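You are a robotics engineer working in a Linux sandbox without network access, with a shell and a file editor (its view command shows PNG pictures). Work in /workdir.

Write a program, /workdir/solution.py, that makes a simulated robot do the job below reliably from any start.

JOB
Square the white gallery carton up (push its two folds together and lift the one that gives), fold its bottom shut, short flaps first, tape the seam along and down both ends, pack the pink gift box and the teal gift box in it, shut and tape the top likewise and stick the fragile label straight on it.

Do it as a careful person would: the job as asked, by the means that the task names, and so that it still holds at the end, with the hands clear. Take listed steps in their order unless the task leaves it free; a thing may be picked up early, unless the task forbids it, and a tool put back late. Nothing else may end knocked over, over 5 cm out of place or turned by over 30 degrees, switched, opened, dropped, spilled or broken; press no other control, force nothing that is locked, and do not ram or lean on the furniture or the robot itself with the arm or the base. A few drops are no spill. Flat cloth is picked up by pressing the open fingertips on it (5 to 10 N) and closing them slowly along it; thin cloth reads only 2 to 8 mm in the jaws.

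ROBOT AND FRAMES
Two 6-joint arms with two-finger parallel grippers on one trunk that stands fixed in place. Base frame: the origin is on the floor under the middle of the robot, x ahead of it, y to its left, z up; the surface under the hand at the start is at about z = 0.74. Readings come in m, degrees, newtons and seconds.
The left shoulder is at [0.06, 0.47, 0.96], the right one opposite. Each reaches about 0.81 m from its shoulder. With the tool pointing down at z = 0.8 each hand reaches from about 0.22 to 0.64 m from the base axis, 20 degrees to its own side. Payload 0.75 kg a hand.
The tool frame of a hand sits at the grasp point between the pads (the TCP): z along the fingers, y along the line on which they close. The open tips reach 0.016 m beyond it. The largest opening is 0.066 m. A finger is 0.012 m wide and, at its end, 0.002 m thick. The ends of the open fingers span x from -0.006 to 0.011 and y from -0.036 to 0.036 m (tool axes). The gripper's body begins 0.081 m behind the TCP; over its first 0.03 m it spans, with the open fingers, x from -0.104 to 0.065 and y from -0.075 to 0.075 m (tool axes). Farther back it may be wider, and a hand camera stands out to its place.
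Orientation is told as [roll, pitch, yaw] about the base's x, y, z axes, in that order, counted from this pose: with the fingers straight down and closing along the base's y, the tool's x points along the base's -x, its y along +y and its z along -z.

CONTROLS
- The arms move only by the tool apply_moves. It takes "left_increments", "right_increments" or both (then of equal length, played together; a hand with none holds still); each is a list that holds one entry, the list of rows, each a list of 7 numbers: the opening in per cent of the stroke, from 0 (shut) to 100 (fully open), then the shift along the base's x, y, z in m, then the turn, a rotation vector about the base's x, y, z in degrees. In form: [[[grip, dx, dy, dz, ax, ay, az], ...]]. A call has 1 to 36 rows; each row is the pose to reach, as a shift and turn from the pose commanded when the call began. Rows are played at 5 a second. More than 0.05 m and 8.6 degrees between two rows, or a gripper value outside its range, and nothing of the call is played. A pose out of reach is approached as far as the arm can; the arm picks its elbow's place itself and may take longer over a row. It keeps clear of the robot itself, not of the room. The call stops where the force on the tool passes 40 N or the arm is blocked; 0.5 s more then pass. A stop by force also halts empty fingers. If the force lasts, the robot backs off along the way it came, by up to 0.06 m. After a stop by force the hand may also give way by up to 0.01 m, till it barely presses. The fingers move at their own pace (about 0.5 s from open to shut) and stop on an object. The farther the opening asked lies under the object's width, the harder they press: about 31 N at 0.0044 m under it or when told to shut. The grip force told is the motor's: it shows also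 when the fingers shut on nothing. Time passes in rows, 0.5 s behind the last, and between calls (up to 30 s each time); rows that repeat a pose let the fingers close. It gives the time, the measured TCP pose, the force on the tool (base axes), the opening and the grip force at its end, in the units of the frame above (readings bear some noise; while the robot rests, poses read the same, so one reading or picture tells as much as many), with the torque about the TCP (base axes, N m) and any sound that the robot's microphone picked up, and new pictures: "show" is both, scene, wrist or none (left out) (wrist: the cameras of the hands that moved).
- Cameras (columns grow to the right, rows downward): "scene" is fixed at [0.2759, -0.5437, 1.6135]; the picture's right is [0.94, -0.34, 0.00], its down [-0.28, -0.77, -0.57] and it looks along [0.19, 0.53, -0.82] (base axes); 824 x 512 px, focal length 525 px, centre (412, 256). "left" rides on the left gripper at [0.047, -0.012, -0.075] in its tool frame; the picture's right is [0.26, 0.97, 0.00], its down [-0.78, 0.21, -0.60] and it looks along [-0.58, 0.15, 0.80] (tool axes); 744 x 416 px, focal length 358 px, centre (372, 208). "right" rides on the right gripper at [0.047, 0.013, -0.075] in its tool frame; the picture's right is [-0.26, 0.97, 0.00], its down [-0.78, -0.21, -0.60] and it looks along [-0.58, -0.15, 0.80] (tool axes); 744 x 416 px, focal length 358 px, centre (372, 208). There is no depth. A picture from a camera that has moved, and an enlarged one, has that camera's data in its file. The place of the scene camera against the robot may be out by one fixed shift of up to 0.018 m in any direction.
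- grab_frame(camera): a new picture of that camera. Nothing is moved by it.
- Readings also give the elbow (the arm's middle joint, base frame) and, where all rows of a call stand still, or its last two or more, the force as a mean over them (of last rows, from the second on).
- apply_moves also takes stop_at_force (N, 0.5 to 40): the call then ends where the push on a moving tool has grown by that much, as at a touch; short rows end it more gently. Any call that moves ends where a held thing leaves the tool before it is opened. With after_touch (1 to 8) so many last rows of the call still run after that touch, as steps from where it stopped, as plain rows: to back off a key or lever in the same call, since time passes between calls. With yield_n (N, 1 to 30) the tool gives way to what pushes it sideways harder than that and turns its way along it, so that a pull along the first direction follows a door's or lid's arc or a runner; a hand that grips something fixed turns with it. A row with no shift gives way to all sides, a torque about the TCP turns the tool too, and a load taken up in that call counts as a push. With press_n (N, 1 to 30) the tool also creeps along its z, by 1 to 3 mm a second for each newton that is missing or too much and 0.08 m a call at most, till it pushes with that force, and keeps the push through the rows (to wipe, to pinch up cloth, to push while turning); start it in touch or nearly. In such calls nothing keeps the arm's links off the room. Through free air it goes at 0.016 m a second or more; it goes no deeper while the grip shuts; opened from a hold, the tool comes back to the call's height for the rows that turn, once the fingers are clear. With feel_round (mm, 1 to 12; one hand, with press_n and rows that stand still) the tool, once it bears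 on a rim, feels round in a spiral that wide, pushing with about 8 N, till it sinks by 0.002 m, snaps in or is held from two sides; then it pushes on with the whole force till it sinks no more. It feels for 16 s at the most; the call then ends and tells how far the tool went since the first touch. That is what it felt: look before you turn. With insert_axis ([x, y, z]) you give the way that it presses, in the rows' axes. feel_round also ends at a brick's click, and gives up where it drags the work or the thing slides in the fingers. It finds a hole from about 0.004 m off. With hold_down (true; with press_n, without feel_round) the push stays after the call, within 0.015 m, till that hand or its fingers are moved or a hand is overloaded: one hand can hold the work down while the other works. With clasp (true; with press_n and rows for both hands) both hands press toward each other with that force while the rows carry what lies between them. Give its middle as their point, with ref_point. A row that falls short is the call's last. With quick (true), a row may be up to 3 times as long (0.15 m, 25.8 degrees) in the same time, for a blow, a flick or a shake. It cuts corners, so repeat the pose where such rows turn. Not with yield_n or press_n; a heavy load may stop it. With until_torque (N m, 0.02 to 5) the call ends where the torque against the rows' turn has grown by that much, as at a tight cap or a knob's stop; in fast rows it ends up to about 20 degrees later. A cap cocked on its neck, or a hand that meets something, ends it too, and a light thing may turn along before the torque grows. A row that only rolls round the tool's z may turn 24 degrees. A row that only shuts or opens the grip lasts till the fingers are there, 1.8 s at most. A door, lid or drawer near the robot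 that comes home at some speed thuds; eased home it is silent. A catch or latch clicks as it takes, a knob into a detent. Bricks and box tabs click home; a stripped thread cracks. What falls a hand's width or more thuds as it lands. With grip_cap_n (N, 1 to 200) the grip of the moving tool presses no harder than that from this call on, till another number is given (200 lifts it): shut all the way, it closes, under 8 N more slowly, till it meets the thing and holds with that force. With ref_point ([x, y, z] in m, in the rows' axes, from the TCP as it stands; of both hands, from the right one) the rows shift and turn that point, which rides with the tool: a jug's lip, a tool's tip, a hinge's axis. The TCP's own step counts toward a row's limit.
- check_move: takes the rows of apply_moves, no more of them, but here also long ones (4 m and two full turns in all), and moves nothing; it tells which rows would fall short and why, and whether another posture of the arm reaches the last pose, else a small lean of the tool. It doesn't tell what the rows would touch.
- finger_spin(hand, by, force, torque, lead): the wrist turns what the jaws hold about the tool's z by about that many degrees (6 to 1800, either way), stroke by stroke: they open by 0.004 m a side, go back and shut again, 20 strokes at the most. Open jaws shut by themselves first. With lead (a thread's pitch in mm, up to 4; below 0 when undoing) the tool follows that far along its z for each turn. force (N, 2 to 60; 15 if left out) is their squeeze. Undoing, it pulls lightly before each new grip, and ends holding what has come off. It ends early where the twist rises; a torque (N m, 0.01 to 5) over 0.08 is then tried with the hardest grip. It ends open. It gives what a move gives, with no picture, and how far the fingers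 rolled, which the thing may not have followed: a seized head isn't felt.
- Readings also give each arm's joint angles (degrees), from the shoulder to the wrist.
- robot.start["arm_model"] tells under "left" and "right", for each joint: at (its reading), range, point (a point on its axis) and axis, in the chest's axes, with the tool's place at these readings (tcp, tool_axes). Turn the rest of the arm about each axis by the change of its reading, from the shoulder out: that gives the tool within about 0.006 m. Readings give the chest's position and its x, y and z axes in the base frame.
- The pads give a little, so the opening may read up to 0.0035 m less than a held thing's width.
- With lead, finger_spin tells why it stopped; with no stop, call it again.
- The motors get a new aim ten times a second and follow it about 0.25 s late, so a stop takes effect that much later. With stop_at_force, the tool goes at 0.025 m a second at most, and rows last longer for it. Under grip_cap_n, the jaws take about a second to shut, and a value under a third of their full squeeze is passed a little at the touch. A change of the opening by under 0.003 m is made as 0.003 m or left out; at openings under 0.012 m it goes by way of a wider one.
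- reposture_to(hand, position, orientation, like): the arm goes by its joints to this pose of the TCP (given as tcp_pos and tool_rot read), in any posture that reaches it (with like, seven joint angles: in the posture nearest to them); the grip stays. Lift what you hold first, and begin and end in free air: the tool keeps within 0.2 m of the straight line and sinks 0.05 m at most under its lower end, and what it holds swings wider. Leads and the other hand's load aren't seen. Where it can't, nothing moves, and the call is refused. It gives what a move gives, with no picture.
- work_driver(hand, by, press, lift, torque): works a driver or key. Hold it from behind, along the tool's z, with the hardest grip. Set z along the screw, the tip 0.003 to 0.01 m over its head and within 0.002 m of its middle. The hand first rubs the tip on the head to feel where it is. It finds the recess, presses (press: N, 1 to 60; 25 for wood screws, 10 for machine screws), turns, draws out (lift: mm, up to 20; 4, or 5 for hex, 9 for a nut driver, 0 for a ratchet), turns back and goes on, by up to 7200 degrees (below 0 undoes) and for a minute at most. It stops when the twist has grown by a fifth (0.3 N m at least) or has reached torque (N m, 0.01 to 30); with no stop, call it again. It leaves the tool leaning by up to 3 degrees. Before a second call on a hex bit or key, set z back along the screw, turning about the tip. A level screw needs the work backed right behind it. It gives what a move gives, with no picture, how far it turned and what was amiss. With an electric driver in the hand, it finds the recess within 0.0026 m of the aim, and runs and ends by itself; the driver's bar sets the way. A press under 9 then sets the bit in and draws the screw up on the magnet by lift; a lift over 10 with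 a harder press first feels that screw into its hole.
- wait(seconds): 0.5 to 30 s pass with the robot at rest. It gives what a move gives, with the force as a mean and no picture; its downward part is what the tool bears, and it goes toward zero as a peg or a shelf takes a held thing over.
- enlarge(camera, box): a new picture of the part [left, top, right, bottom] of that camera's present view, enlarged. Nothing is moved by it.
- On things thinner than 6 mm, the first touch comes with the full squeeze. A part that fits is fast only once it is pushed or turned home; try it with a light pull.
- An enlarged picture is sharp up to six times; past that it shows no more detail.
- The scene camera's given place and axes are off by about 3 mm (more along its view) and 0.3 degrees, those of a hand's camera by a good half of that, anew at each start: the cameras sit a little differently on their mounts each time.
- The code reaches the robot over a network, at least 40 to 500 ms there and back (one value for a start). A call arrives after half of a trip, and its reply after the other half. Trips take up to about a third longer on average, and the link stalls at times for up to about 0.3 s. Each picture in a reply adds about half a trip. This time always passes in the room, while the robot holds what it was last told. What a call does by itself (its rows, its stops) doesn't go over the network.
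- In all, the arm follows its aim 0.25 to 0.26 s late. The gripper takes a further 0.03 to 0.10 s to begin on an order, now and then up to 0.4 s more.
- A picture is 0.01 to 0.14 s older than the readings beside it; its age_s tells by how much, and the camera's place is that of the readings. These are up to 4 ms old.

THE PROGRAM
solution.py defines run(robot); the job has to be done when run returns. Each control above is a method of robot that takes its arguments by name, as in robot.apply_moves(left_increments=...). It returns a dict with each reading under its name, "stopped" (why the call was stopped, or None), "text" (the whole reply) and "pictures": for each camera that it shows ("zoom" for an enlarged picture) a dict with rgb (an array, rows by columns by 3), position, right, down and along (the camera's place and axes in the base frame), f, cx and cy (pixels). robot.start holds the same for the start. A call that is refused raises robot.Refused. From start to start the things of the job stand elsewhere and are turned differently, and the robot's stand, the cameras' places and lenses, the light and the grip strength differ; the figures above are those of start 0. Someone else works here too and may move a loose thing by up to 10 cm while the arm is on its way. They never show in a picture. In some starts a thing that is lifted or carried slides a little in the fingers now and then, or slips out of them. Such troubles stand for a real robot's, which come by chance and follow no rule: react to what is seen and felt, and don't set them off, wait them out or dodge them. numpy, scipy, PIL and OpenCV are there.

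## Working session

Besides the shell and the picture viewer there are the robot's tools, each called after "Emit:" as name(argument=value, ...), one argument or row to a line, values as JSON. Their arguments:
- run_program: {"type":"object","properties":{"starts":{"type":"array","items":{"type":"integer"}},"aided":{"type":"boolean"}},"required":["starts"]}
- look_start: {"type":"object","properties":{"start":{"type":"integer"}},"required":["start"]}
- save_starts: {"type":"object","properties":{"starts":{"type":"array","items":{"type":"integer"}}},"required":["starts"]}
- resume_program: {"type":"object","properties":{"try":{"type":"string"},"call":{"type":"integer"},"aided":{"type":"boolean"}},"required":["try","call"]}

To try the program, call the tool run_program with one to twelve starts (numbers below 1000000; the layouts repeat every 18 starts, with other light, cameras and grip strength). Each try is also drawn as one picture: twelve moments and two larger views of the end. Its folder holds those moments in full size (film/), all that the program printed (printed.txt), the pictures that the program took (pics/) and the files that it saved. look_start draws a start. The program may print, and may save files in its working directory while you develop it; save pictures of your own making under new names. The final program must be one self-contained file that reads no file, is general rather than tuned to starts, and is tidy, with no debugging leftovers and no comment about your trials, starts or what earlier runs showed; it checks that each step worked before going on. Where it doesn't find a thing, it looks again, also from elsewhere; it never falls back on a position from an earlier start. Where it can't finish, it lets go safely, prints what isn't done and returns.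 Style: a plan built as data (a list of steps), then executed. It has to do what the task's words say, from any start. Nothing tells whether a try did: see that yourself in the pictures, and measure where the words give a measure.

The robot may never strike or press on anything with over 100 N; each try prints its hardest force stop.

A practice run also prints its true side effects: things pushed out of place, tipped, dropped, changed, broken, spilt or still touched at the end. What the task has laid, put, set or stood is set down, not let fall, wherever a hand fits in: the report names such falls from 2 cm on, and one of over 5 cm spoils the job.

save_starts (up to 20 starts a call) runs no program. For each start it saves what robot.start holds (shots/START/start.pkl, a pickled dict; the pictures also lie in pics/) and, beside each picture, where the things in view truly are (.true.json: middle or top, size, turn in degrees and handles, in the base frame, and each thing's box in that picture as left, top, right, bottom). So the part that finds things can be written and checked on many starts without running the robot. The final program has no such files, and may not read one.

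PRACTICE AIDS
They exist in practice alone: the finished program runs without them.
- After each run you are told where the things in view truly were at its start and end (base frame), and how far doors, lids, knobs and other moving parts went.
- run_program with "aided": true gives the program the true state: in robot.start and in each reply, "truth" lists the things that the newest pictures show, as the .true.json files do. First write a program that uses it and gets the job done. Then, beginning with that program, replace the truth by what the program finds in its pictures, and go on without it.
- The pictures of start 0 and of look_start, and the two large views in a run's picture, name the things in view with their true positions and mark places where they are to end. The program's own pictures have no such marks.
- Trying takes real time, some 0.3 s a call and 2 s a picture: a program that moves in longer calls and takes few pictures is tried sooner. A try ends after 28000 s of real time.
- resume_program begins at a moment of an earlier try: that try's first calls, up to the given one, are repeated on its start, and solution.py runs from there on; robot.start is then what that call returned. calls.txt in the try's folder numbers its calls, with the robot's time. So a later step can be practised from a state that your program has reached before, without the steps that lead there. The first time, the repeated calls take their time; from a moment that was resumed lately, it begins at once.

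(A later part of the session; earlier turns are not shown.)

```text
truly, parts that move: white gallery carton left bottom flap turns from 90 (shut) to 0 (open) degrees: 0 at the start, -0.1 to 161.7 on the way, 89.7 at the end; white gallery carton front bottom flap turns from 90 (shut) to 0 (open) degrees: 0 at the start, -1.5 to 90.6 on the way, 90 at the end; white gallery carton left wall turns from 90 (shut) to 0 (open) degrees: 2 at the start, 2 to 135 on the way, 87.7 at the end; white gallery carton back bottom flap turns from 90 (shut) to 0 (open) degrees: 0 at the start, -0.6 to 90.4 on the way, 90 at the end; white gallery carton right bottom flap turns from 90 (shut) to 0 (open) degrees: -0 at the start, -0 to 156.1 on the way, 89.7 at the end; white gallery carton back wall turns from 90 (shut) to 0 (open) degrees: 178 at the start, 45 to 178 on the way, 92.3 at the end; white gallery carton left top flap turns from 90 (shut) to 0 (open) degrees: 0 at the start, 0 to 154.7 on the way, 91.3 at the end; white gallery carton right wall turns from 90 (shut) to 0 (open) degrees: 2 at the start, 2 to 135 on the way, 87.7 at the end
lay the label on: the label does not lie straight on the carton
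lay the label on: the label does not lie straight on the carton
lay the label on: the label does not lie straight on the carton
Not done: lay the label on; press the label down

start 114: the program ran to its end; ended at 873 s after 400 calls; force stops 4, the hardest at 46 N; side effects: none; picture: runs/126_start114/film.png
truly, at the start (base frame, m): white gallery carton middle [0.47, -0.02, 0.742], turned -90.0 degrees; pink gift box middle [0.379, 0.22, 0.757], turned -93.0 degrees; white gallery carton inside top [0.425, -0.02, 0.813], turned -90.0 degrees; teal gift box middle [0.473, 0.229, 0.757], turned -105.0 degrees; fragile label middle [0.585, 0.26, 0.815], turned -93.0 degrees; white gallery carton front bottom flap middle [0.384, -0.02, 0.742], turned to 0.0 degrees (shut 90.0, open 0.0); white gallery carton left bottom flap middle [0.388, 0.01, 0.748], turned to 0.0 degrees (shut 90.0, open 0.0); white gallery carton back bottom flap middle [0.384, -0.16, 0.751], turned to 0.0 degrees (shut 90.0, open 0.0); white gallery carton right bottom flap middle [0.388, -0.19, 0.744], turned to -0.0 degrees (shut 90.0, open 0.0); white gallery carton left wall middle [0.47, 0.01, 0.748], turned to 2.0 degrees (shut 90.0, open 0.0); white gallery carton back wall middle [0.47, -0.16, 0.751], turned to 178.0 degrees (shut 90.0, open 0.0); white gallery carton right wall middle [0.47, -0.19, 0.744], turned to 2.0 degrees (shut 90.0, open 0.0); label feeder middle [0.611, 0.259, 0.777], turned -93.0 degrees; white gallery carton left top flap middle [0.552, 0.01, 0.748], turned to 0.0 degrees (shut 90.0, open 0.0); white gallery carton front top flap middle [0.556, -0.02, 0.742], turned to 0.0 degrees (shut 90.0, open 0.0); white gallery carton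 back top flap middle [0.556, -0.16, 0.751], turned to 0.0 degrees (shut 90.0, open 0.0)
truly, at the end (base frame, m): white gallery carton middle [0.546, 0.052, 0.861], turned 96.0 degrees; pink gift box middle [0.379, 0.223, 0.757], turned -92.0 degrees; white gallery carton inside top [0.475, 0.044, 0.906], turned 96.0 degrees; fragile label middle [0.585, 0.26, 0.815], turned -93.0 degrees; red tape gun middle [0.458, -0.54, 0.769], turned 0.0 degrees; white gallery carton right wall middle [0.464, 0.148, 0.861], turned to 87.2 degrees (shut 90.0, open 0.0); white gallery carton right bottom flap middle [0.466, 0.113, 0.908], turned to 90.0 degrees (shut 90.0, open 0.0); label feeder middle [0.611, 0.259, 0.777], turned -93.0 degrees; white gallery carton back bottom flap middle [0.431, 0.046, 0.933], turned to 53.3 degrees (shut 90.0, open 0.0); white gallery carton back wall middle [0.403, 0.043, 0.861], turned to 92.8 degrees (shut 90.0, open 0.0); white gallery carton front bottom flap middle [0.518, 0.048, 0.933], turned to 53.3 degrees (shut 90.0, open 0.0); white gallery carton back top flap middle [0.403, 0.043, 0.775], turned to 0.0 degrees (shut 90.0, open 0.0)
truly, parts that move: white gallery carton front bottom flap turns from 90 (shut) to 0 (open) degrees: 0 at the start, -1.5 to 90.5 on the way, 53.3 at the end; white gallery carton left bottom flap turns from 90 (shut) to 0 (open) degrees: 0 at the start, -1.2 to 154.8 on the way, 92.9 at the end; white gallery carton back bottom flap turns from 90 (shut) to 0 (open) degrees: 0 at the start, -1.5 to 90.4 on the way, 53.3 at the end; white gallery carton right bottom flap turns from 90 (shut) to 0 (open) degrees: -0 at the start, -0 to 156.5 on the way, 90 at the end; white gallery carton left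 wall turns from 90 (shut) to 0 (open) degrees: 2 at the start, 2 to 135 on the way, 87.2 at the end; white gallery carton back wall turns from 90 (shut) to 0 (open) degrees: 178 at the start, 45 to 178 on the way, 92.8 at the end; white gallery carton right wall turns from 90 (shut) to 0 (open) degrees: 2 at the start, 2 to 135 on the way, 87.2 at the end; white gallery carton left top flap turns from 90 (shut) to 0 (open) degrees: 0 at the start, 0 to 0 on the way, 0 at the end
square the carton up: the move was stopped: stopped in row 6 (right hand): the force on the tool passed its limit at 46 N (the readings are from after the stop); the commanded pose is now the measured one
tape the bottom: the right hand cannot reach [ 0.625 -0.356  1.007] (joints [-5. nan nan nan nan nan])
tape the bottom: the move was stopped: stopped in row 3 (right hand): the force on the tool passed its limit at 40 N (the readings are from after the stop); the commanded pose is now the measured one
tape the bottom: the right hand has no posture for starting the strip
tape the bottom: the right hand has no posture for starting the strip
Not done: tape the bottom; turn the carton over; pack the pink gift box; pack the teal gift box; stand the carton with its top up; fold the short flaps of the top; fold the long flaps of the top; tape the top; put the gun back; lay the label on; press the label down

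start 115: the program ran to its end; ended at 896 s after 446 calls; force stops 0; side effects: none; picture: runs/126_start115/film.png
truly, at the start (base frame, m): white gallery carton middle [0.42, -0.02, 0.742], turned -90.0 degrees; pink gift box middle [0.302, 0.265, 0.757], turned -81.0 degrees; white gallery carton inside top [0.375, -0.02, 0.813], turned -90.0 degrees; teal gift box middle [0.408, 0.231, 0.757], turned -88.0 degrees; fragile label middle [0.542, 0.253, 0.815], turned -86.0 degrees; white gallery carton left bottom flap middle [0.338, 0.01, 0.748], turned to 0.0 degrees (shut 90.0, open 0.0); white gallery carton front bottom flap middle [0.334, -0.02, 0.742], turned to 0.0 degrees (shut 90.0, open 0.0); white gallery carton left wall middle [0.42, 0.01, 0.748], turned to 2.0 degrees (shut 90.0, open 0.0); white gallery carton back bottom flap middle [0.334, -0.16, 0.751], turned to 0.0 degrees (shut 90.0, open 0.0); white gallery carton back wall middle [0.42, -0.16, 0.751], turned to 178.0 degrees (shut 90.0, open 0.0); white gallery carton right bottom flap middle [0.338, -0.19, 0.744], turned to -0.0 degrees (shut 90.0, open 0.0); white gallery carton left top flap middle [0.502, 0.01, 0.748], turned to 0.0 degrees (shut 90.0, open 0.0); white gallery carton front top flap middle [0.506, -0.02, 0.742], turned to 0.0 degrees (shut 90.0, open 0.0); white gallery carton back top flap middle [0.506, -0.16, 0.751], turned to 0.0 degrees (shut 90.0, open 0.0); label feeder middle [0.568, 0.254, 0.777], turned -86.0 degrees
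truly, at the end (base frame, m): white gallery carton middle [0.51, -0.24, 0.792], turned -64.0 degrees; pink gift box middle [0.302, 0.265, 0.757], turned -81.0 degrees; teal gift box middle [0.408, 0.231, 0.757], turned -88.0 degrees; fragile label middle [0.542, 0.253, 0.815], turned -86.0 degrees; white gallery carton back top flap middle [0.383, -0.307, 0.879], turned to 0.4 degrees (shut 90.0, open 0.0); white gallery carton right top flap middle [0.49, -0.366, 0.875], turned to -0.0 degrees (shut 90.0, open 0.0); white gallery carton back wall middle [0.382, -0.307, 0.792], turned to 92.3 degrees (shut 90.0, open 0.0); white gallery carton right wall middle [0.49, -0.366, 0.792], turned to 87.7 degrees (shut 90.0, open 0.0); red tape gun middle [0.446, -0.549, 0.769], turned 21.0 degrees; white gallery carton left top flap middle [0.406, -0.19, 0.874], turned to 14.3 degrees (shut 90.0, open 0.0); white gallery carton front top flap middle [0.509, -0.241, 0.879], turned to 1.2 degrees (shut 90.0, open 0.0); white gallery carton left wall middle [0.402, -0.182, 0.792], turned to 87.7 degrees (shut 90.0, open 0.0); label feeder middle [0.568, 0.254, 0.777], turned -86.0 degrees
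truly, parts that move: white gallery carton left bottom flap turns from 90 (shut) to 0 (open) degrees: 0 at the start, -0.1 to 157.1 on the way, 92.6 at the end; white gallery carton front bottom flap turns from 90 (shut) to 0 (open) degrees: 0 at the start, 0 to 90.5 on the way, 90.4 at the end; white gallery carton left wall turns from 90 (shut) to 0 (open) degrees: 2 at the start, 2 to 135 on the way, 87.7 at the end; white gallery carton back bottom flap turns from 90 (shut) to 0 (open) degrees: 0 at the start, -0.3 to 90.6 on the way, 90.4 at the end; white gallery carton back wall turns from 90 (shut) to 0 (open) degrees: 178 at the start, 45 to 178 on the way, 92.3 at the end; white gallery carton right bottom flap turns from 90 (shut) to 0 (open) degrees: -0 at the start, -0 to 158.3 on the way, 93.1 at the end; white gallery carton left top flap turns from 90 (shut) to 0 (open) degrees: 0 at the start, 0 to 34.4 on the way, 14.3 at the end; white gallery carton front top flap turns from 90 (shut) to 0 (open) degrees: 0 at the start, -2.1 to 1.9 on the way, 1.2 at the end
pack the pink gift box: the left hand has no posture for drawing a box
pack the pink gift box: the left hand has no posture for drawing a box
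pack the pink gift box: the left hand has no posture for drawing a box
pack the pink gift box: the left hand has no posture for drawing a box
pack the pink gift box: the left hand has no posture for drawing a box
pack the pink gift box: the left hand has no posture for drawing a box
pack the pink gift box: the left hand has no posture for drawing a box
pack the pink gift box: the left hand has no posture for drawing a box
pack the pink gift box: the left hand has no posture for drawing a box
pack the pink gift box: the left hand has no posture for drawing a box
pack the pink gift box: the left hand has no posture for drawing a box
pack the pink gift box: the left hand has no posture for drawing a box
Not done: pack the pink gift box; pack the teal gift box; stand the carton with its top up; fold the short flaps of the top; fold the long flaps of the top; tape the top; put the gun back; lay the label on; press the label down

start 116: the program ran to its end; ended at 1409 s after 718 calls; force stops 0; side effects: none; picture: runs/126_start116/film.png
truly, at the start (base frame, m): white gallery carton middle [0.42, -0.02, 0.742], turned -90.0 degrees; pink gift box middle [0.304, 0.223, 0.757], turned -79.0 degrees; white gallery carton inside top [0.375, -0.02, 0.813], turned -90.0 degrees; teal gift box middle [0.434, 0.27, 0.757], turned -120.0 degrees; fragile label middle [0.548, 0.262, 0.815], turned -82.0 degrees; white gallery carton left bottom flap middle [0.338, 0.01, 0.748], turned to 0.0 degrees (shut 90.0, open 0.0); white gallery carton front bottom flap middle [0.334, -0.02, 0.742], turned to 0.0 degrees (shut 90.0, open 0.0); white gallery carton left wall middle [0.42, 0.01, 0.748], turned to 2.0 degrees (shut 90.0, open 0.0); white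 gallery carton back bottom flap middle [0.334, -0.16, 0.751], turned to 0.0 degrees (shut 90.0, open 0.0); white gallery carton right bottom flap middle [0.338, -0.19, 0.744], turned to -0.0 degrees (shut 90.0, open 0.0); white gallery carton back wall middle [0.42, -0.16, 0.751], turned to 178.0 degrees (shut 90.0, open 0.0); white gallery carton left top flap middle [0.502, 0.01, 0.748], turned to 0.0 degrees (shut 90.0, open 0.0); white gallery carton right wall middle [0.42, -0.19, 0.744], turned to 2.0 degrees (shut 90.0, open 0.0); label feeder middle [0.574, 0.266, 0.777], turned -82.0 degrees; white gallery carton front top flap middle [0.506, -0.02, 0.742], turned to 0.0 degrees (shut 90.0, open 0.0); white gallery carton back top flap middle [0.506, -0.16, 0.751], turned to 0.0 degrees (shut 90.0, open 0.0)
truly, at the end (base frame, m): white gallery carton middle [0.465, -0.087, 0.792], turned -43.0 degrees; fragile label middle [0.438, -0.122, 0.845], turned -134.0 degrees; red tape gun middle [0.445, -0.415, 0.769], turned -12.0 degrees; label feeder middle [0.574, 0.266, 0.777], turned -82.0 degrees; white gallery carton back wall middle [0.371, -0.195, 0.792], turned to 92.5 degrees (shut 90.0, open 0.0); white gallery carton back top flap middle [0.395, -0.17, 0.843], turned to 90.3 degrees (shut 90.0, open 0.0); white gallery carton right top flap middle [0.465, -0.188, 0.838], turned to 91.3 degrees (shut 90.0, open 0.0); white gallery carton right wall middle [0.492, -0.211, 0.792], turned to 87.5 degrees (shut 90.0, open 0.0); white gallery carton front top flap middle [0.441, -0.113, 0.843], turned to 90.5 degrees (shut 90.0, open 0.0)
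truly, parts that move: white gallery carton left bottom flap turns from 90 (shut) to 0 (open) degrees: 0 at the start, 0 to 166.2 on the way, 89.7 at the end; white gallery carton front bottom flap turns from 90 (shut) to 0 (open) degrees: 0 at the start, -1.5 to 90.7 on the way, 90 at the end; white gallery carton left wall turns from 90 (shut) to 0 (open) degrees: 2 at the start, 2 to 135 on the way, 87.5 at the end; white gallery carton back bottom flap turns from 90 (shut) to 0 (open) degrees: 0 at the start, -1.5 to 90.4 on the way, 90 at the end; white gallery carton right bottom flap turns from 90 (shut) to 0 (open) degrees: -0 at the start, -0 to 156.8 on the way, 89.7 at the end; white gallery carton back wall turns from 90 (shut) to 0 (open) degrees: 178 at the start, 45 to 178 on the way, 92.5 at the end; white gallery carton left top flap turns from 90 (shut) to 0 (open) degrees: 0 at the start, 0 to 160 on the way, 95.6 at the end; white gallery carton right wall turns from 90 (shut) to 0 (open) degrees: 2 at the start, 2 to 135 on the way, 87.5 at the end
The carton is packed, taped and labelled.

start 117: the program ran to its end; ended at 629 s after 315 calls; force stops 8, the hardest at 40 N; side effects: none; picture: runs/126_start117/film.png
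truly, at the start (base frame, m): white gallery carton middle [0.47, -0.12, 0.742], turned -90.0 degrees; pink gift box middle [0.38, 0.121, 0.757], turned -83.0 degrees; white gallery carton inside top [0.425, -0.12, 0.813], turned -90.0 degrees; teal gift box middle [0.477, 0.134, 0.757], turned -87.0 degrees; fragile label middle [0.584, 0.148, 0.815], turned -88.0 degrees; white gallery carton left bottom flap middle [0.388, -0.09, 0.748], turned to 0.0 degrees (shut 90.0, open 0.0); white gallery carton front bottom flap middle [0.384, -0.12, 0.742], turned to 0.0 degrees (shut 90.0, open 0.0); white gallery carton back bottom flap middle [0.384, -0.26, 0.751], turned to 0.0 degrees (shut 90.0, open 0.0); white gallery carton left wall middle [0.47, -0.09, 0.748], turned to 2.0 degrees (shut 90.0, open 0.0); white gallery carton right bottom flap middle [0.388, -0.29, 0.744], turned to -0.0 degrees (shut 90.0, open 0.0); white gallery carton back wall middle [0.47, -0.26, 0.751], turned to 178.0 degrees (shut 90.0, open 0.0); label feeder middle [0.61, 0.15, 0.777], turned -88.0 degrees; white gallery carton left top flap middle [0.552, -0.09, 0.748], turned to 0.0 degrees (shut 90.0, open 0.0); white gallery carton right wall middle [0.47, -0.29, 0.744], turned to 2.0 degrees (shut 90.0, open 0.0); white gallery carton front top flap middle [0.556, -0.12, 0.742], turned to 0.0 degrees (shut 90.0, open 0.0)
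truly, at the end (base frame, m): white gallery carton middle [0.55, -0.052, 0.861], turned 98.0 degrees; pink gift box middle [0.38, 0.123, 0.757], turned -83.0 degrees; white gallery carton inside top [0.479, -0.063, 0.906], turned 98.0 degrees; teal gift box middle [0.477, 0.134, 0.757], turned -87.0 degrees; fragile label middle [0.584, 0.148, 0.815], turned -88.0 degrees; red tape gun middle [0.502, -0.556, 0.769], turned 10.0 degrees; white gallery carton right wall middle [0.464, 0.041, 0.861], turned to 87.2 degrees (shut 90.0, open 0.0); label feeder middle [0.61, 0.15, 0.777], turned -88.0 degrees; white gallery carton right bottom flap middle [0.467, 0.006, 0.906], turned to 93.7 degrees (shut 90.0, open 0.0)
truly, parts that move: white gallery carton left bottom flap turns from 90 (shut) to 0 (open) degrees: 0 at the start, 0 to 157.6 on the way, 94.8 at the end; white gallery carton front bottom flap turns from 90 (shut) to 0 (open) degrees: 0 at the start, -1.4 to 90.5 on the way, 52.9 at the end; white gallery carton back bottom flap turns from 90 (shut) to 0 (open) degrees: 0 at the start, -1.4 to 90.4 on the way, 52.9 at the end; white gallery carton left wall turns from 90 (shut) to 0 (open) degrees: 2 at the start, 2 to 135 on the way, 87.2 at the end; white gallery carton right bottom flap turns from 90 (shut) to 0 (open) degrees: -0 at the start, -0 to 158.6 on the way, 93.7 at the end; white gallery carton back wall turns from 90 (shut) to 0 (open) degrees: 178 at the start, 45 to 178 on the way, 92.8 at the end; white gallery carton left top flap turns from 90 (shut) to 0 (open) degrees: 0 at the start, 0 to 0 on the way, -0 at the end; white gallery carton right wall turns from 90 (shut) to 0 (open) degrees: 2 at the start, 2 to 135 on the way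, 87.2 at the end
tape the bottom: the move was stopped: stopped in row 3 (right hand): the force on the tool passed its limit at 40 N (the readings are from after the stop); the commanded pose is now the measured one
tape the bottom: the move was stopped: stopped in row 3 (right hand): the force on the tool passed its limit at 40 N (the readings are from after the stop); the commanded pose is now the measured one
tape the bottom: the move was stopped: stopped in row 3 (right hand): the force on the tool passed its limit at 40 N (the readings are from after the stop); the commanded pose is now the measured one
tape the bottom: the move was stopped: stopped in row 3 (right hand): the force on the tool passed its limit at 40 N (the readings are from after the stop); the commanded pose is now the measured one
Not done: tape the bottom; turn the carton over; pack the pink gift box; pack the teal gift box; stand the carton with its top up; fold the short flaps of the top; fold the long flaps of the top; tape the top; put the gun back; lay the label on; press the label down
```

View /workdir/runs/126_start117/film.png

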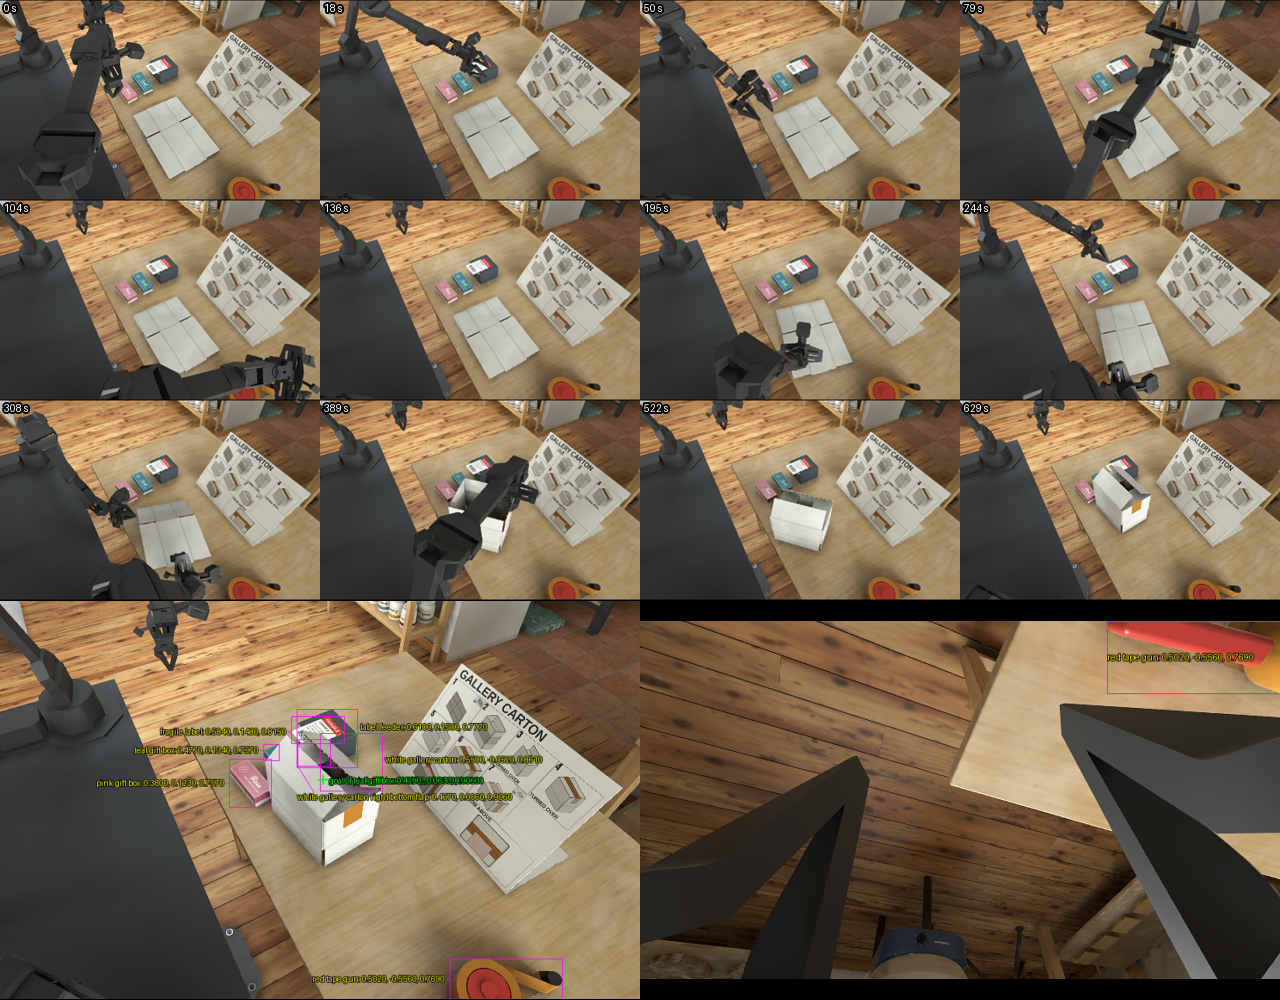

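```bash
cd /workdir; sed -n 195,262p runs/126_start117/calls.txt | cut -c1-170
```

```text
195 396.4 s apply_moves
196 397.7 s apply_moves
197 400.5 s apply_moves
198 402.0 s apply_moves
199 402.2 s enlarge
200 407.9 s apply_moves
201 411.7 s apply_moves
202 412.8 s apply_moves
203 412.9 s enlarge
204 413.1 s grab_frame
205 413.4 s grab_frame
206 414.9 s apply_moves
207 415.8 s apply_moves
208 416.6 s apply_moves
209 418.7 s apply_moves
210 419.6 s apply_moves
211 420.5 s apply_moves
212 421.4 s apply_moves
213 429.0 s apply_moves
214 438.7 s wait
215 441.6 s apply_moves
216 443.0 s apply_moves
217 447.3 s apply_moves
218 453.0 s apply_moves
219 454.5 s apply_moves
220 454.7 s enlarge
221 459.2 s apply_moves
222 460.4 s wait
223 460.6 s enlarge
224 460.8 s grab_frame
225 466.6 s enlarge
226 470.8 s apply_moves
227 473.4 s apply_moves
228 474.8 s apply_moves
229 480.4 s apply_moves
230 481.3 s apply_moves
231 481.5 s enlarge
232 481.7 s grab_frame
233 481.9 s grab_frame
234 483.3 s apply_moves
235 484.2 s apply_moves
236 485.1 s apply_moves
237 486.3 s apply_moves
238 487.4 s apply_moves
239 488.3 s apply_moves
240 489.2 s apply_moves
241 493.9 s apply_moves
242 500.6 s wait
243 504.3 s apply_moves
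244 509.4 s apply_moves
245 512.1 s apply_moves
246 513.5 s apply_moves
247 513.7 s enlarge
248 522.0 s apply_moves
249 522.9 s apply_moves
250 523.0 s enlarge
251 523.3 s grab_frame
252 524.4 s apply_moves
253 526.0 s apply_moves
254 526.9 s apply_moves
255 527.8 s apply_moves
256 531.6 s apply_moves
257 535.0 s apply_moves
258 536.3 s apply_moves
259 540.6 s apply_moves
260 541.5 s apply_moves
261 541.6 s enlarge
262 541.9 s grab_frame
```

```bash
cd /workdir; diff src_117/n_tape.py src/n_tape.py | head -120; sed -n 150,185p dev/dev3.py; dev/mk dev/plan.py UNTIL=7 GUN=1 PATIENCE=1
```

```text
5a6
> GUN_TAIL, GUN_NOSE = vec(-0.136, -0.017, 0), vec(0.155, -0.017, 0)    # held by its tail, the gun swings freely
30c31,37
<         path = taking_the_gun(*self.close_in('gun', Way('right', taking_the_gun, GUN_SLANTS, STROKE))[0])
---
>         way = Way('right', taking_the_gun, GUN_SLANTS, STROKE)
>         try:
>             option, = self.close_in('gun', way)
>         except NoPosture:
>             self.right_gun()
>             option, = self.close_in('gun', way)
>         path = taking_the_gun(*option)
38a46,76
>     def right_gun(self):
>         """Takes a gun that lies badly by the end of its handle, lets it hang from there, and lays it down anew."""
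>         def raising(gun, roll, low, high):
>             """The hand, while it raises the lying gun onto its nose and off the table."""
>             nose, axis = gun(GUN_NOSE) * vec(1, 1, 0) + Z * TABLE_TOP, np.cross(Z, gun.R[:, 0])
>             arc = [Frame(nose + spin(axis * 84 * t) @ (gun(GUN_TAIL) - nose),
>                          aimed(heading(gun.R[:, 1]) - 90, low + (high - low) * t, roll)) for t in np.linspace(0, 1, 8)]
>             return [backed(arc[0], 0.07), *arc, arc[-1] + Z * 0.03]
> 
>         def place(turn):
>             return Frame(vec(0.46, GUN_PARKED, self.things['gun'].frame.p[2]), rz(turn))
> 
>         def righting_the_gun(turn, roll, low, high, way):
>             gun = self.things['gun'].frame
>             up, down = raising(gun, roll, low, high), raising(place(turn), roll, 0, 45)
>             start, spot = heading(gun.R[:, 1]) - 90, vec(0.42, GUN_PARKED, down[-1].p[2])
>             turning = [Frame(spot, aimed(yaw, 0, roll))
>                        for yaw in start + np.linspace(0, (turn - start) % 360 - way, 7)]
>             return up + turning + down[::-1]
> 
>         option, = self.close_in('gun', Way('right', righting_the_gun, list(itertools.product(
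>             (0, 25), (0, 180), (0, 20, -20, 40, -40), (0, 25, -25, 50, -50), (0, 360))), STROKE))
>         path, goal = righting_the_gun(*option), place(option[0])
>         self.go('right', path[1], 0.015)
>         self.settle('right')
>         self.take('right', 'gun', (0.014, 0.025), 16)
>         self.go('right', path[2:-2], 0.012)
>         self.go('right', path[-2] + Z * 0.002, 0.008, hold=2)
>         self.release('right', STROKE, goal)
>         self.go('right', path[-1])
> 
82d119
<             print('tape', camera, ''.join('#' if t else '.' for t in taped))
97d133
<         self.rest('right')
132c168,169
<         return self.things['carton'].level().local(self.pose('right')(grip.turned(rz(-twist), grip.p).local(GUN_ROLLER)))
---
>         in_hand = grip.turned(rz(-twist), grip.p).local(GUN_ROLLER)
>         return self.things['carton'].level().local(self.pose('right')(in_hand))
212,213c249,250
<         swept = [self.own_boxes('right', q) for q in self.arms['right'].follow([self.aim('right')] + way, self.goal['right'])]
<         with self.keeping_clear(swept):
---
>         rows = self.arms['right'].follow([self.aim('right')] + way, self.goal['right'])
>         with self.keeping_clear([self.own_boxes('right', q) for q in rows]):
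220c257,258
<         """The roller sets in as high as it holds without climbing the corner. At the end the gun tips back onto its blade."""
---
>         """The roller sets in as high as it holds without climbing the corner.
>         At the end the gun tips back onto its blade."""
    except KeyboardInterrupt: print('halted')
    except Exception as e:
        import traceback; print('TROUBLE',repr(e),[f'{f.name}:{f.lineno}' for f in traceback.extract_tb(e.__traceback__)][1:])
    g.save(); print('end call',g.n,'real',round(time.time()-g.t0),'cpu',round(time.process_time()))
def trace(g,stop=99,cams=('scene',),hs=HANDS):
    "after each move: a picture, the true carton and the hands"
    mv=g.move; n=[0]
    def move(*a,**k):
        mv(*a,**k); n[0]+=1
        import inspect; f=[x for x in inspect.stack()[1:] if x.function not in('go','press','move','lift_off')][0]
        for c in cams: g.picture(c,'trace',(g.things.get('carton') or g.carried('right')).edges()[0] if c=='scene' else None)
        try: t=tell(true_carton(g.truth,g.things.get('carton')))
        except Exception: t=''
        print(f' trace {g.n} {f.function}:{f.lineno}',t); g.st(*[h for h in hs if h in k])
        if n[0]>=stop: del g.move; raise KeyboardInterrupt
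    g.move=move
def true_gun(g):
    t=g.truth['red tape gun']; G=g.pose('right')@g.held['right'].grip.inverse(); c,hp=np.array(t['centre']),np.array(t['handles'][0])
    return Frame(c,spin(np.degrees(np.cross(unit(G.R@vec(-0.0935,-0.017,0)),unit(hp-c))))@G.R)
def gun_state(g,F,tag=''):
    G=true_gun(g); grip=g.held['right'].grip; N=g.pose('right')@grip.inverse(); D=true_carton(g.truth,g.things['carton'])
    print(f' {g.n} {tag} carton',mm(F.local(D.frame.p)),'roller',mm(F.local(G(GUN_ROLLER))),'read',mm(F.local(N(GUN_ROLLER))),'turn',rotvec(N.R.T@G.R).round(1),'eff',(g.effort('right',grip.local(GUN_ROLLER))@F.R).round(1),'w',g.width('right'))
built
```

Emit:
run_program(
  starts=[111,114,117],
  aided=true,
)

```text
start 111: the program ran to its end; ended at 1097 s after 495 calls; force stops 0; side effects: none; picture: runs/127_start111/film.png
truly, at the start (base frame, m): white gallery carton middle [0.42, -0.02, 0.742], turned -90.0 degrees; pink gift box middle [0.307, 0.255, 0.757], turned -101.0 degrees; white gallery carton inside top [0.375, -0.02, 0.813], turned -90.0 degrees; teal gift box middle [0.438, 0.261, 0.757], turned -112.0 degrees; fragile label middle [0.54, 0.263, 0.815], turned -86.0 degrees; label feeder middle [0.566, 0.265, 0.777], turned -86.0 degrees; white gallery carton left bottom flap middle [0.338, 0.01, 0.748], turned to 0.0 degrees (shut 90.0, open 0.0); white gallery carton front bottom flap middle [0.334, -0.02, 0.742], turned to 0.0 degrees (shut 90.0, open 0.0); white gallery carton left wall middle [0.42, 0.01, 0.748], turned to 2.0 degrees (shut 90.0, open 0.0); white gallery carton back bottom flap middle [0.334, -0.16, 0.751], turned to 0.0 degrees (shut 90.0, open 0.0); white gallery carton right bottom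 flap middle [0.338, -0.19, 0.744], turned to -0.0 degrees (shut 90.0, open 0.0); white gallery carton back wall middle [0.42, -0.16, 0.751], turned to 178.0 degrees (shut 90.0, open 0.0); white gallery carton left top flap middle [0.502, 0.01, 0.748], turned to 0.0 degrees (shut 90.0, open 0.0); white gallery carton front top flap middle [0.506, -0.02, 0.742], turned to 0.0 degrees (shut 90.0, open 0.0); white gallery carton right wall middle [0.42, -0.19, 0.744], turned to 2.0 degrees (shut 90.0, open 0.0); white gallery carton back top flap middle [0.506, -0.16, 0.751], turned to 0.0 degrees (shut 90.0, open 0.0)
truly, at the end (base frame, m): white gallery carton middle [0.483, -0.101, 0.861], turned 134.0 degrees; pink gift box middle [0.307, 0.255, 0.757], turned -101.0 degrees; white gallery carton inside top [0.432, -0.151, 0.906], turned 134.0 degrees; teal gift box middle [0.438, 0.261, 0.757], turned -112.0 degrees; fragile label middle [0.54, 0.263, 0.815], turned -86.0 degrees; white gallery carton back wall middle [0.375, -0.196, 0.861], turned to 92.7 degrees (shut 90.0, open 0.0); red tape gun middle [0.46, -0.537, 0.769], turned 0.0 degrees; white gallery carton back bottom flap middle [0.401, -0.171, 0.912], turned to 90.4 degrees (shut 90.0, open 0.0); white gallery carton left bottom flap middle [0.476, -0.195, 0.907], turned to 92.7 degrees (shut 90.0, open 0.0); white gallery carton left wall middle [0.5, -0.222, 0.861], turned to 87.3 degrees (shut 90.0, open 0.0); white gallery carton back top flap middle [0.376, -0.196, 0.775], turned to 0.8 degrees (shut 90.0, open 0.0); white gallery carton left top flap middle [0.5, -0.222, 0.779], turned to 0.0 degrees (shut 90.0, open 0.0); white gallery carton front bottom flap middle [0.458, -0.126, 0.912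], turned to 90.4 degrees (shut 90.0, open 0.0); white gallery carton right bottom flap middle [0.382, -0.102, 0.905], turned to 95.5 degrees (shut 90.0, open 0.0); label feeder middle [0.566, 0.265, 0.777], turned -86.0 degrees; white gallery carton right wall middle [0.358, -0.075, 0.861], turned to 87.3 degrees (shut 90.0, open 0.0)
truly, parts that move: white gallery carton left bottom flap turns from 90 (shut) to 0 (open) degrees: 0 at the start, 0 to 155.9 on the way, 92.7 at the end; white gallery carton front bottom flap turns from 90 (shut) to 0 (open) degrees: 0 at the start, -1.5 to 90.5 on the way, 90.4 at the end; white gallery carton left wall turns from 90 (shut) to 0 (open) degrees: 2 at the start, 2 to 135 on the way, 87.3 at the end; white gallery carton back bottom flap turns from 90 (shut) to 0 (open) degrees: 0 at the start, -0.5 to 90.5 on the way, 90.4 at the end; white gallery carton right bottom flap turns from 90 (shut) to 0 (open) degrees: -0 at the start, -0 to 157.9 on the way, 95.5 at the end; white gallery carton back wall turns from 90 (shut) to 0 (open) degrees: 178 at the start, 45 to 178 on the way, 92.7 at the end; white gallery carton left top flap turns from 90 (shut) to 0 (open) degrees: 0 at the start, 0 to 0 on the way, 0 at the end; white gallery carton front top flap turns from 90 (shut) to 0 (open) degrees: 0 at the start, -2.5 to 1.3 on the way, 0 at the end

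start 114: the program ran to its end; ended at 782 s after 362 calls; force stops 0; side effects: none; picture: runs/127_start114/film.png
truly, at the start (base frame, m): white gallery carton middle [0.47, -0.02, 0.742], turned -90.0 degrees; pink gift box middle [0.379, 0.22, 0.757], turned -93.0 degrees; white gallery carton inside top [0.425, -0.02, 0.813], turned -90.0 degrees; teal gift box middle [0.473, 0.229, 0.757], turned -105.0 degrees; fragile label middle [0.585, 0.26, 0.815], turned -93.0 degrees; white gallery carton front bottom flap middle [0.384, -0.02, 0.742], turned to 0.0 degrees (shut 90.0, open 0.0); white gallery carton left bottom flap middle [0.388, 0.01, 0.748], turned to 0.0 degrees (shut 90.0, open 0.0); white gallery carton back bottom flap middle [0.384, -0.16, 0.751], turned to 0.0 degrees (shut 90.0, open 0.0); white gallery carton right bottom flap middle [0.388, -0.19, 0.744], turned to -0.0 degrees (shut 90.0, open 0.0); white gallery carton left wall middle [0.47, 0.01, 0.748], turned to 2.0 degrees (shut 90.0, open 0.0); white gallery carton back wall middle [0.47, -0.16, 0.751], turned to 178.0 degrees (shut 90.0, open 0.0); white gallery carton right wall middle [0.47, -0.19, 0.744], turned to 2.0 degrees (shut 90.0, open 0.0); label feeder middle [0.611, 0.259, 0.777], turned -93.0 degrees; white gallery carton left top flap middle [0.552, 0.01, 0.748], turned to 0.0 degrees (shut 90.0, open 0.0); white gallery carton front top flap middle [0.556, -0.02, 0.742], turned to 0.0 degrees (shut 90.0, open 0.0); white gallery carton back top flap middle [0.556, -0.16, 0.751], turned to 0.0 degrees (shut 90.0, open 0.0)
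truly, at the end (base frame, m): white gallery carton middle [0.479, -0.108, 0.861], turned 133.0 degrees; pink gift box middle [0.379, 0.22, 0.757], turned -93.0 degrees; white gallery carton inside top [0.426, -0.157, 0.906], turned 133.0 degrees; teal gift box middle [0.473, 0.229, 0.757], turned -105.0 degrees; fragile label middle [0.585, 0.26, 0.815], turned -93.0 degrees; white gallery carton back wall middle [0.37, -0.202, 0.861], turned to 92.1 degrees (shut 90.0, open 0.0); white gallery carton back bottom flap middle [0.396, -0.178, 0.912], turned to 90.4 degrees (shut 90.0, open 0.0); white gallery carton left bottom flap middle [0.47, -0.203, 0.904], turned to 96.8 degrees (shut 90.0, open 0.0); white gallery carton left wall middle [0.494, -0.23, 0.861], turned to 87.9 degrees (shut 90.0, open 0.0); red tape gun middle [0.457, -0.545, 0.769], turned 1.0 degrees; white gallery carton back top flap middle [0.371, -0.202, 0.775], turned to 0.8 degrees (shut 90.0, open 0.0); white gallery carton left top flap middle [0.493, -0.23, 0.779], turned to 0.0 degrees (shut 90.0, open 0.0); white gallery carton front bottom flap middle [0.453, -0.133, 0.912], turned to 90.6 degrees (shut 90.0, open 0.0); white gallery carton right bottom flap middle [0.379, -0.107, 0.905], turned to 94.8 degrees (shut 90.0, open 0.0); white gallery carton right wall middle [0.356, -0.08, 0.861], turned to 87.9 degrees (shut 90.0, open 0.0); label feeder middle [0.611, 0.259, 0.777], turned -93.0 degrees
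truly, parts that move: white gallery carton front bottom flap turns from 90 (shut) to 0 (open) degrees: 0 at the start, -1.5 to 90.6 on the way, 90.6 at the end; white gallery carton left bottom flap turns from 90 (shut) to 0 (open) degrees: 0 at the start, -0.5 to 159.3 on the way, 96.8 at the end; white gallery carton back bottom flap turns from 90 (shut) to 0 (open) degrees: 0 at the start, -1.5 to 90.5 on the way, 90.4 at the end; white gallery carton right bottom flap turns from 90 (shut) to 0 (open) degrees: -0 at the start, -0 to 157.4 on the way, 94.8 at the end; white gallery carton left wall turns from 90 (shut) to 0 (open) degrees: 2 at the start, 2 to 135 on the way, 87.9 at the end; white gallery carton back wall turns from 90 (shut) to 0 (open) degrees: 178 at the start, 45 to 178 on the way, 92.1 at the end; white gallery carton right wall turns from 90 (shut) to 0 (open) degrees: 2 at the start, 2 to 135 on the way, 87.9 at the end; white gallery carton left top flap turns from 90 (shut) to 0 (open) degrees: 0 at the start, 0 to 0 on the way, 0 at the end

start 117: the program ran to its end; ended at 741 s after 391 calls; force stops 0; side effects: none; picture: runs/127_start117/film.png
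truly, at the start (base frame, m): white gallery carton middle [0.47, -0.12, 0.742], turned -90.0 degrees; pink gift box middle [0.38, 0.121, 0.757], turned -83.0 degrees; white gallery carton inside top [0.425, -0.12, 0.813], turned -90.0 degrees; teal gift box middle [0.477, 0.134, 0.757], turned -87.0 degrees; fragile label middle [0.584, 0.148, 0.815], turned -88.0 degrees; white gallery carton left bottom flap middle [0.388, -0.09, 0.748], turned to 0.0 degrees (shut 90.0, open 0.0); white gallery carton front bottom flap middle [0.384, -0.12, 0.742], turned to 0.0 degrees (shut 90.0, open 0.0); white gallery carton back bottom flap middle [0.384, -0.26, 0.751], turned to 0.0 degrees (shut 90.0, open 0.0); white gallery carton left wall middle [0.47, -0.09, 0.748], turned to 2.0 degrees (shut 90.0, open 0.0); white gallery carton right bottom flap middle [0.388, -0.29, 0.744], turned to -0.0 degrees (shut 90.0, open 0.0); white gallery carton back wall middle [0.47, -0.26, 0.751], turned to 178.0 degrees (shut 90.0, open 0.0); label feeder middle [0.61, 0.15, 0.777], turned -88.0 degrees; white gallery carton left top flap middle [0.552, -0.09, 0.748], turned to 0.0 degrees (shut 90.0, open 0.0); white gallery carton right wall middle [0.47, -0.29, 0.744], turned to 2.0 degrees (shut 90.0, open 0.0); white gallery carton front top flap middle [0.556, -0.12, 0.742], turned to 0.0 degrees (shut 90.0, open 0.0)
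truly, at the end (base frame, m): white gallery carton middle [0.486, -0.106, 0.861], turned 133.0 degrees; pink gift box middle [0.38, 0.121, 0.757], turned -83.0 degrees; white gallery carton inside top [0.433, -0.155, 0.906], turned 133.0 degrees; teal gift box middle [0.477, 0.134, 0.757], turned -87.0 degrees; fragile label middle [0.584, 0.148, 0.815], turned -88.0 degrees; white gallery carton back wall middle [0.378, -0.201, 0.861], turned to 91.5 degrees (shut 90.0, open 0.0); white gallery carton back bottom flap middle [0.405, -0.177, 0.912], turned to 90.3 degrees (shut 90.0, open 0.0); white gallery carton left bottom flap middle [0.478, -0.201, 0.905], turned to 95.1 degrees (shut 90.0, open 0.0); white gallery carton left wall middle [0.502, -0.228, 0.861], turned to 88.5 degrees (shut 90.0, open 0.0); white gallery carton back top flap middle [0.379, -0.201, 0.775], turned to 0.4 degrees (shut 90.0, open 0.0); red tape gun middle [0.502, -0.551, 0.769], turned 11.0 degrees; white gallery carton left top flap middle [0.502, -0.228, 0.779], turned to 0.0 degrees (shut 90.0, open 0.0); white gallery carton right bottom flap middle [0.386, -0.106, 0.907], turned to 92.6 degrees (shut 90.0, open 0.0); white gallery carton front bottom flap middle [0.46, -0.13, 0.912], turned to 90.6 degrees (shut 90.0, open 0.0); white gallery carton right wall middle [0.362, -0.079, 0.861], turned to 88.5 degrees (shut 90.0, open 0.0); white gallery carton right top flap middle [0.362, -0.079, 0.779], turned to -0.0 degrees (shut 90.0, open 0.0)
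truly, parts that move: white gallery carton left bottom flap turns from 90 (shut) to 0 (open) degrees: 0 at the start, -0.1 to 159.5 on the way, 95.1 at the end; white gallery carton front bottom flap turns from 90 (shut) to 0 (open) degrees: 0 at the start, -1.5 to 90.6 on the way, 90.6 at the end; white gallery carton back bottom flap turns from 90 (shut) to 0 (open) degrees: 0 at the start, -1.4 to 90.5 on the way, 90.3 at the end; white gallery carton left wall turns from 90 (shut) to 0 (open) degrees: 2 at the start, 2 to 135 on the way, 88.5 at the end; white gallery carton right bottom flap turns from 90 (shut) to 0 (open) degrees: -0 at the start, -0 to 156 on the way, 92.6 at the end; white gallery carton back wall turns from 90 (shut) to 0 (open) degrees: 178 at the start, 45 to 178 on the way, 91.5 at the end; white gallery carton left top flap turns from 90 (shut) to 0 (open) degrees: 0 at the start, 0 to 0 on the way, 0 at the end; white gallery carton right wall turns from 90 (shut) to 0 (open) degrees: 2 at the start, 2 to 135 on the way, 88.5 at the end
```

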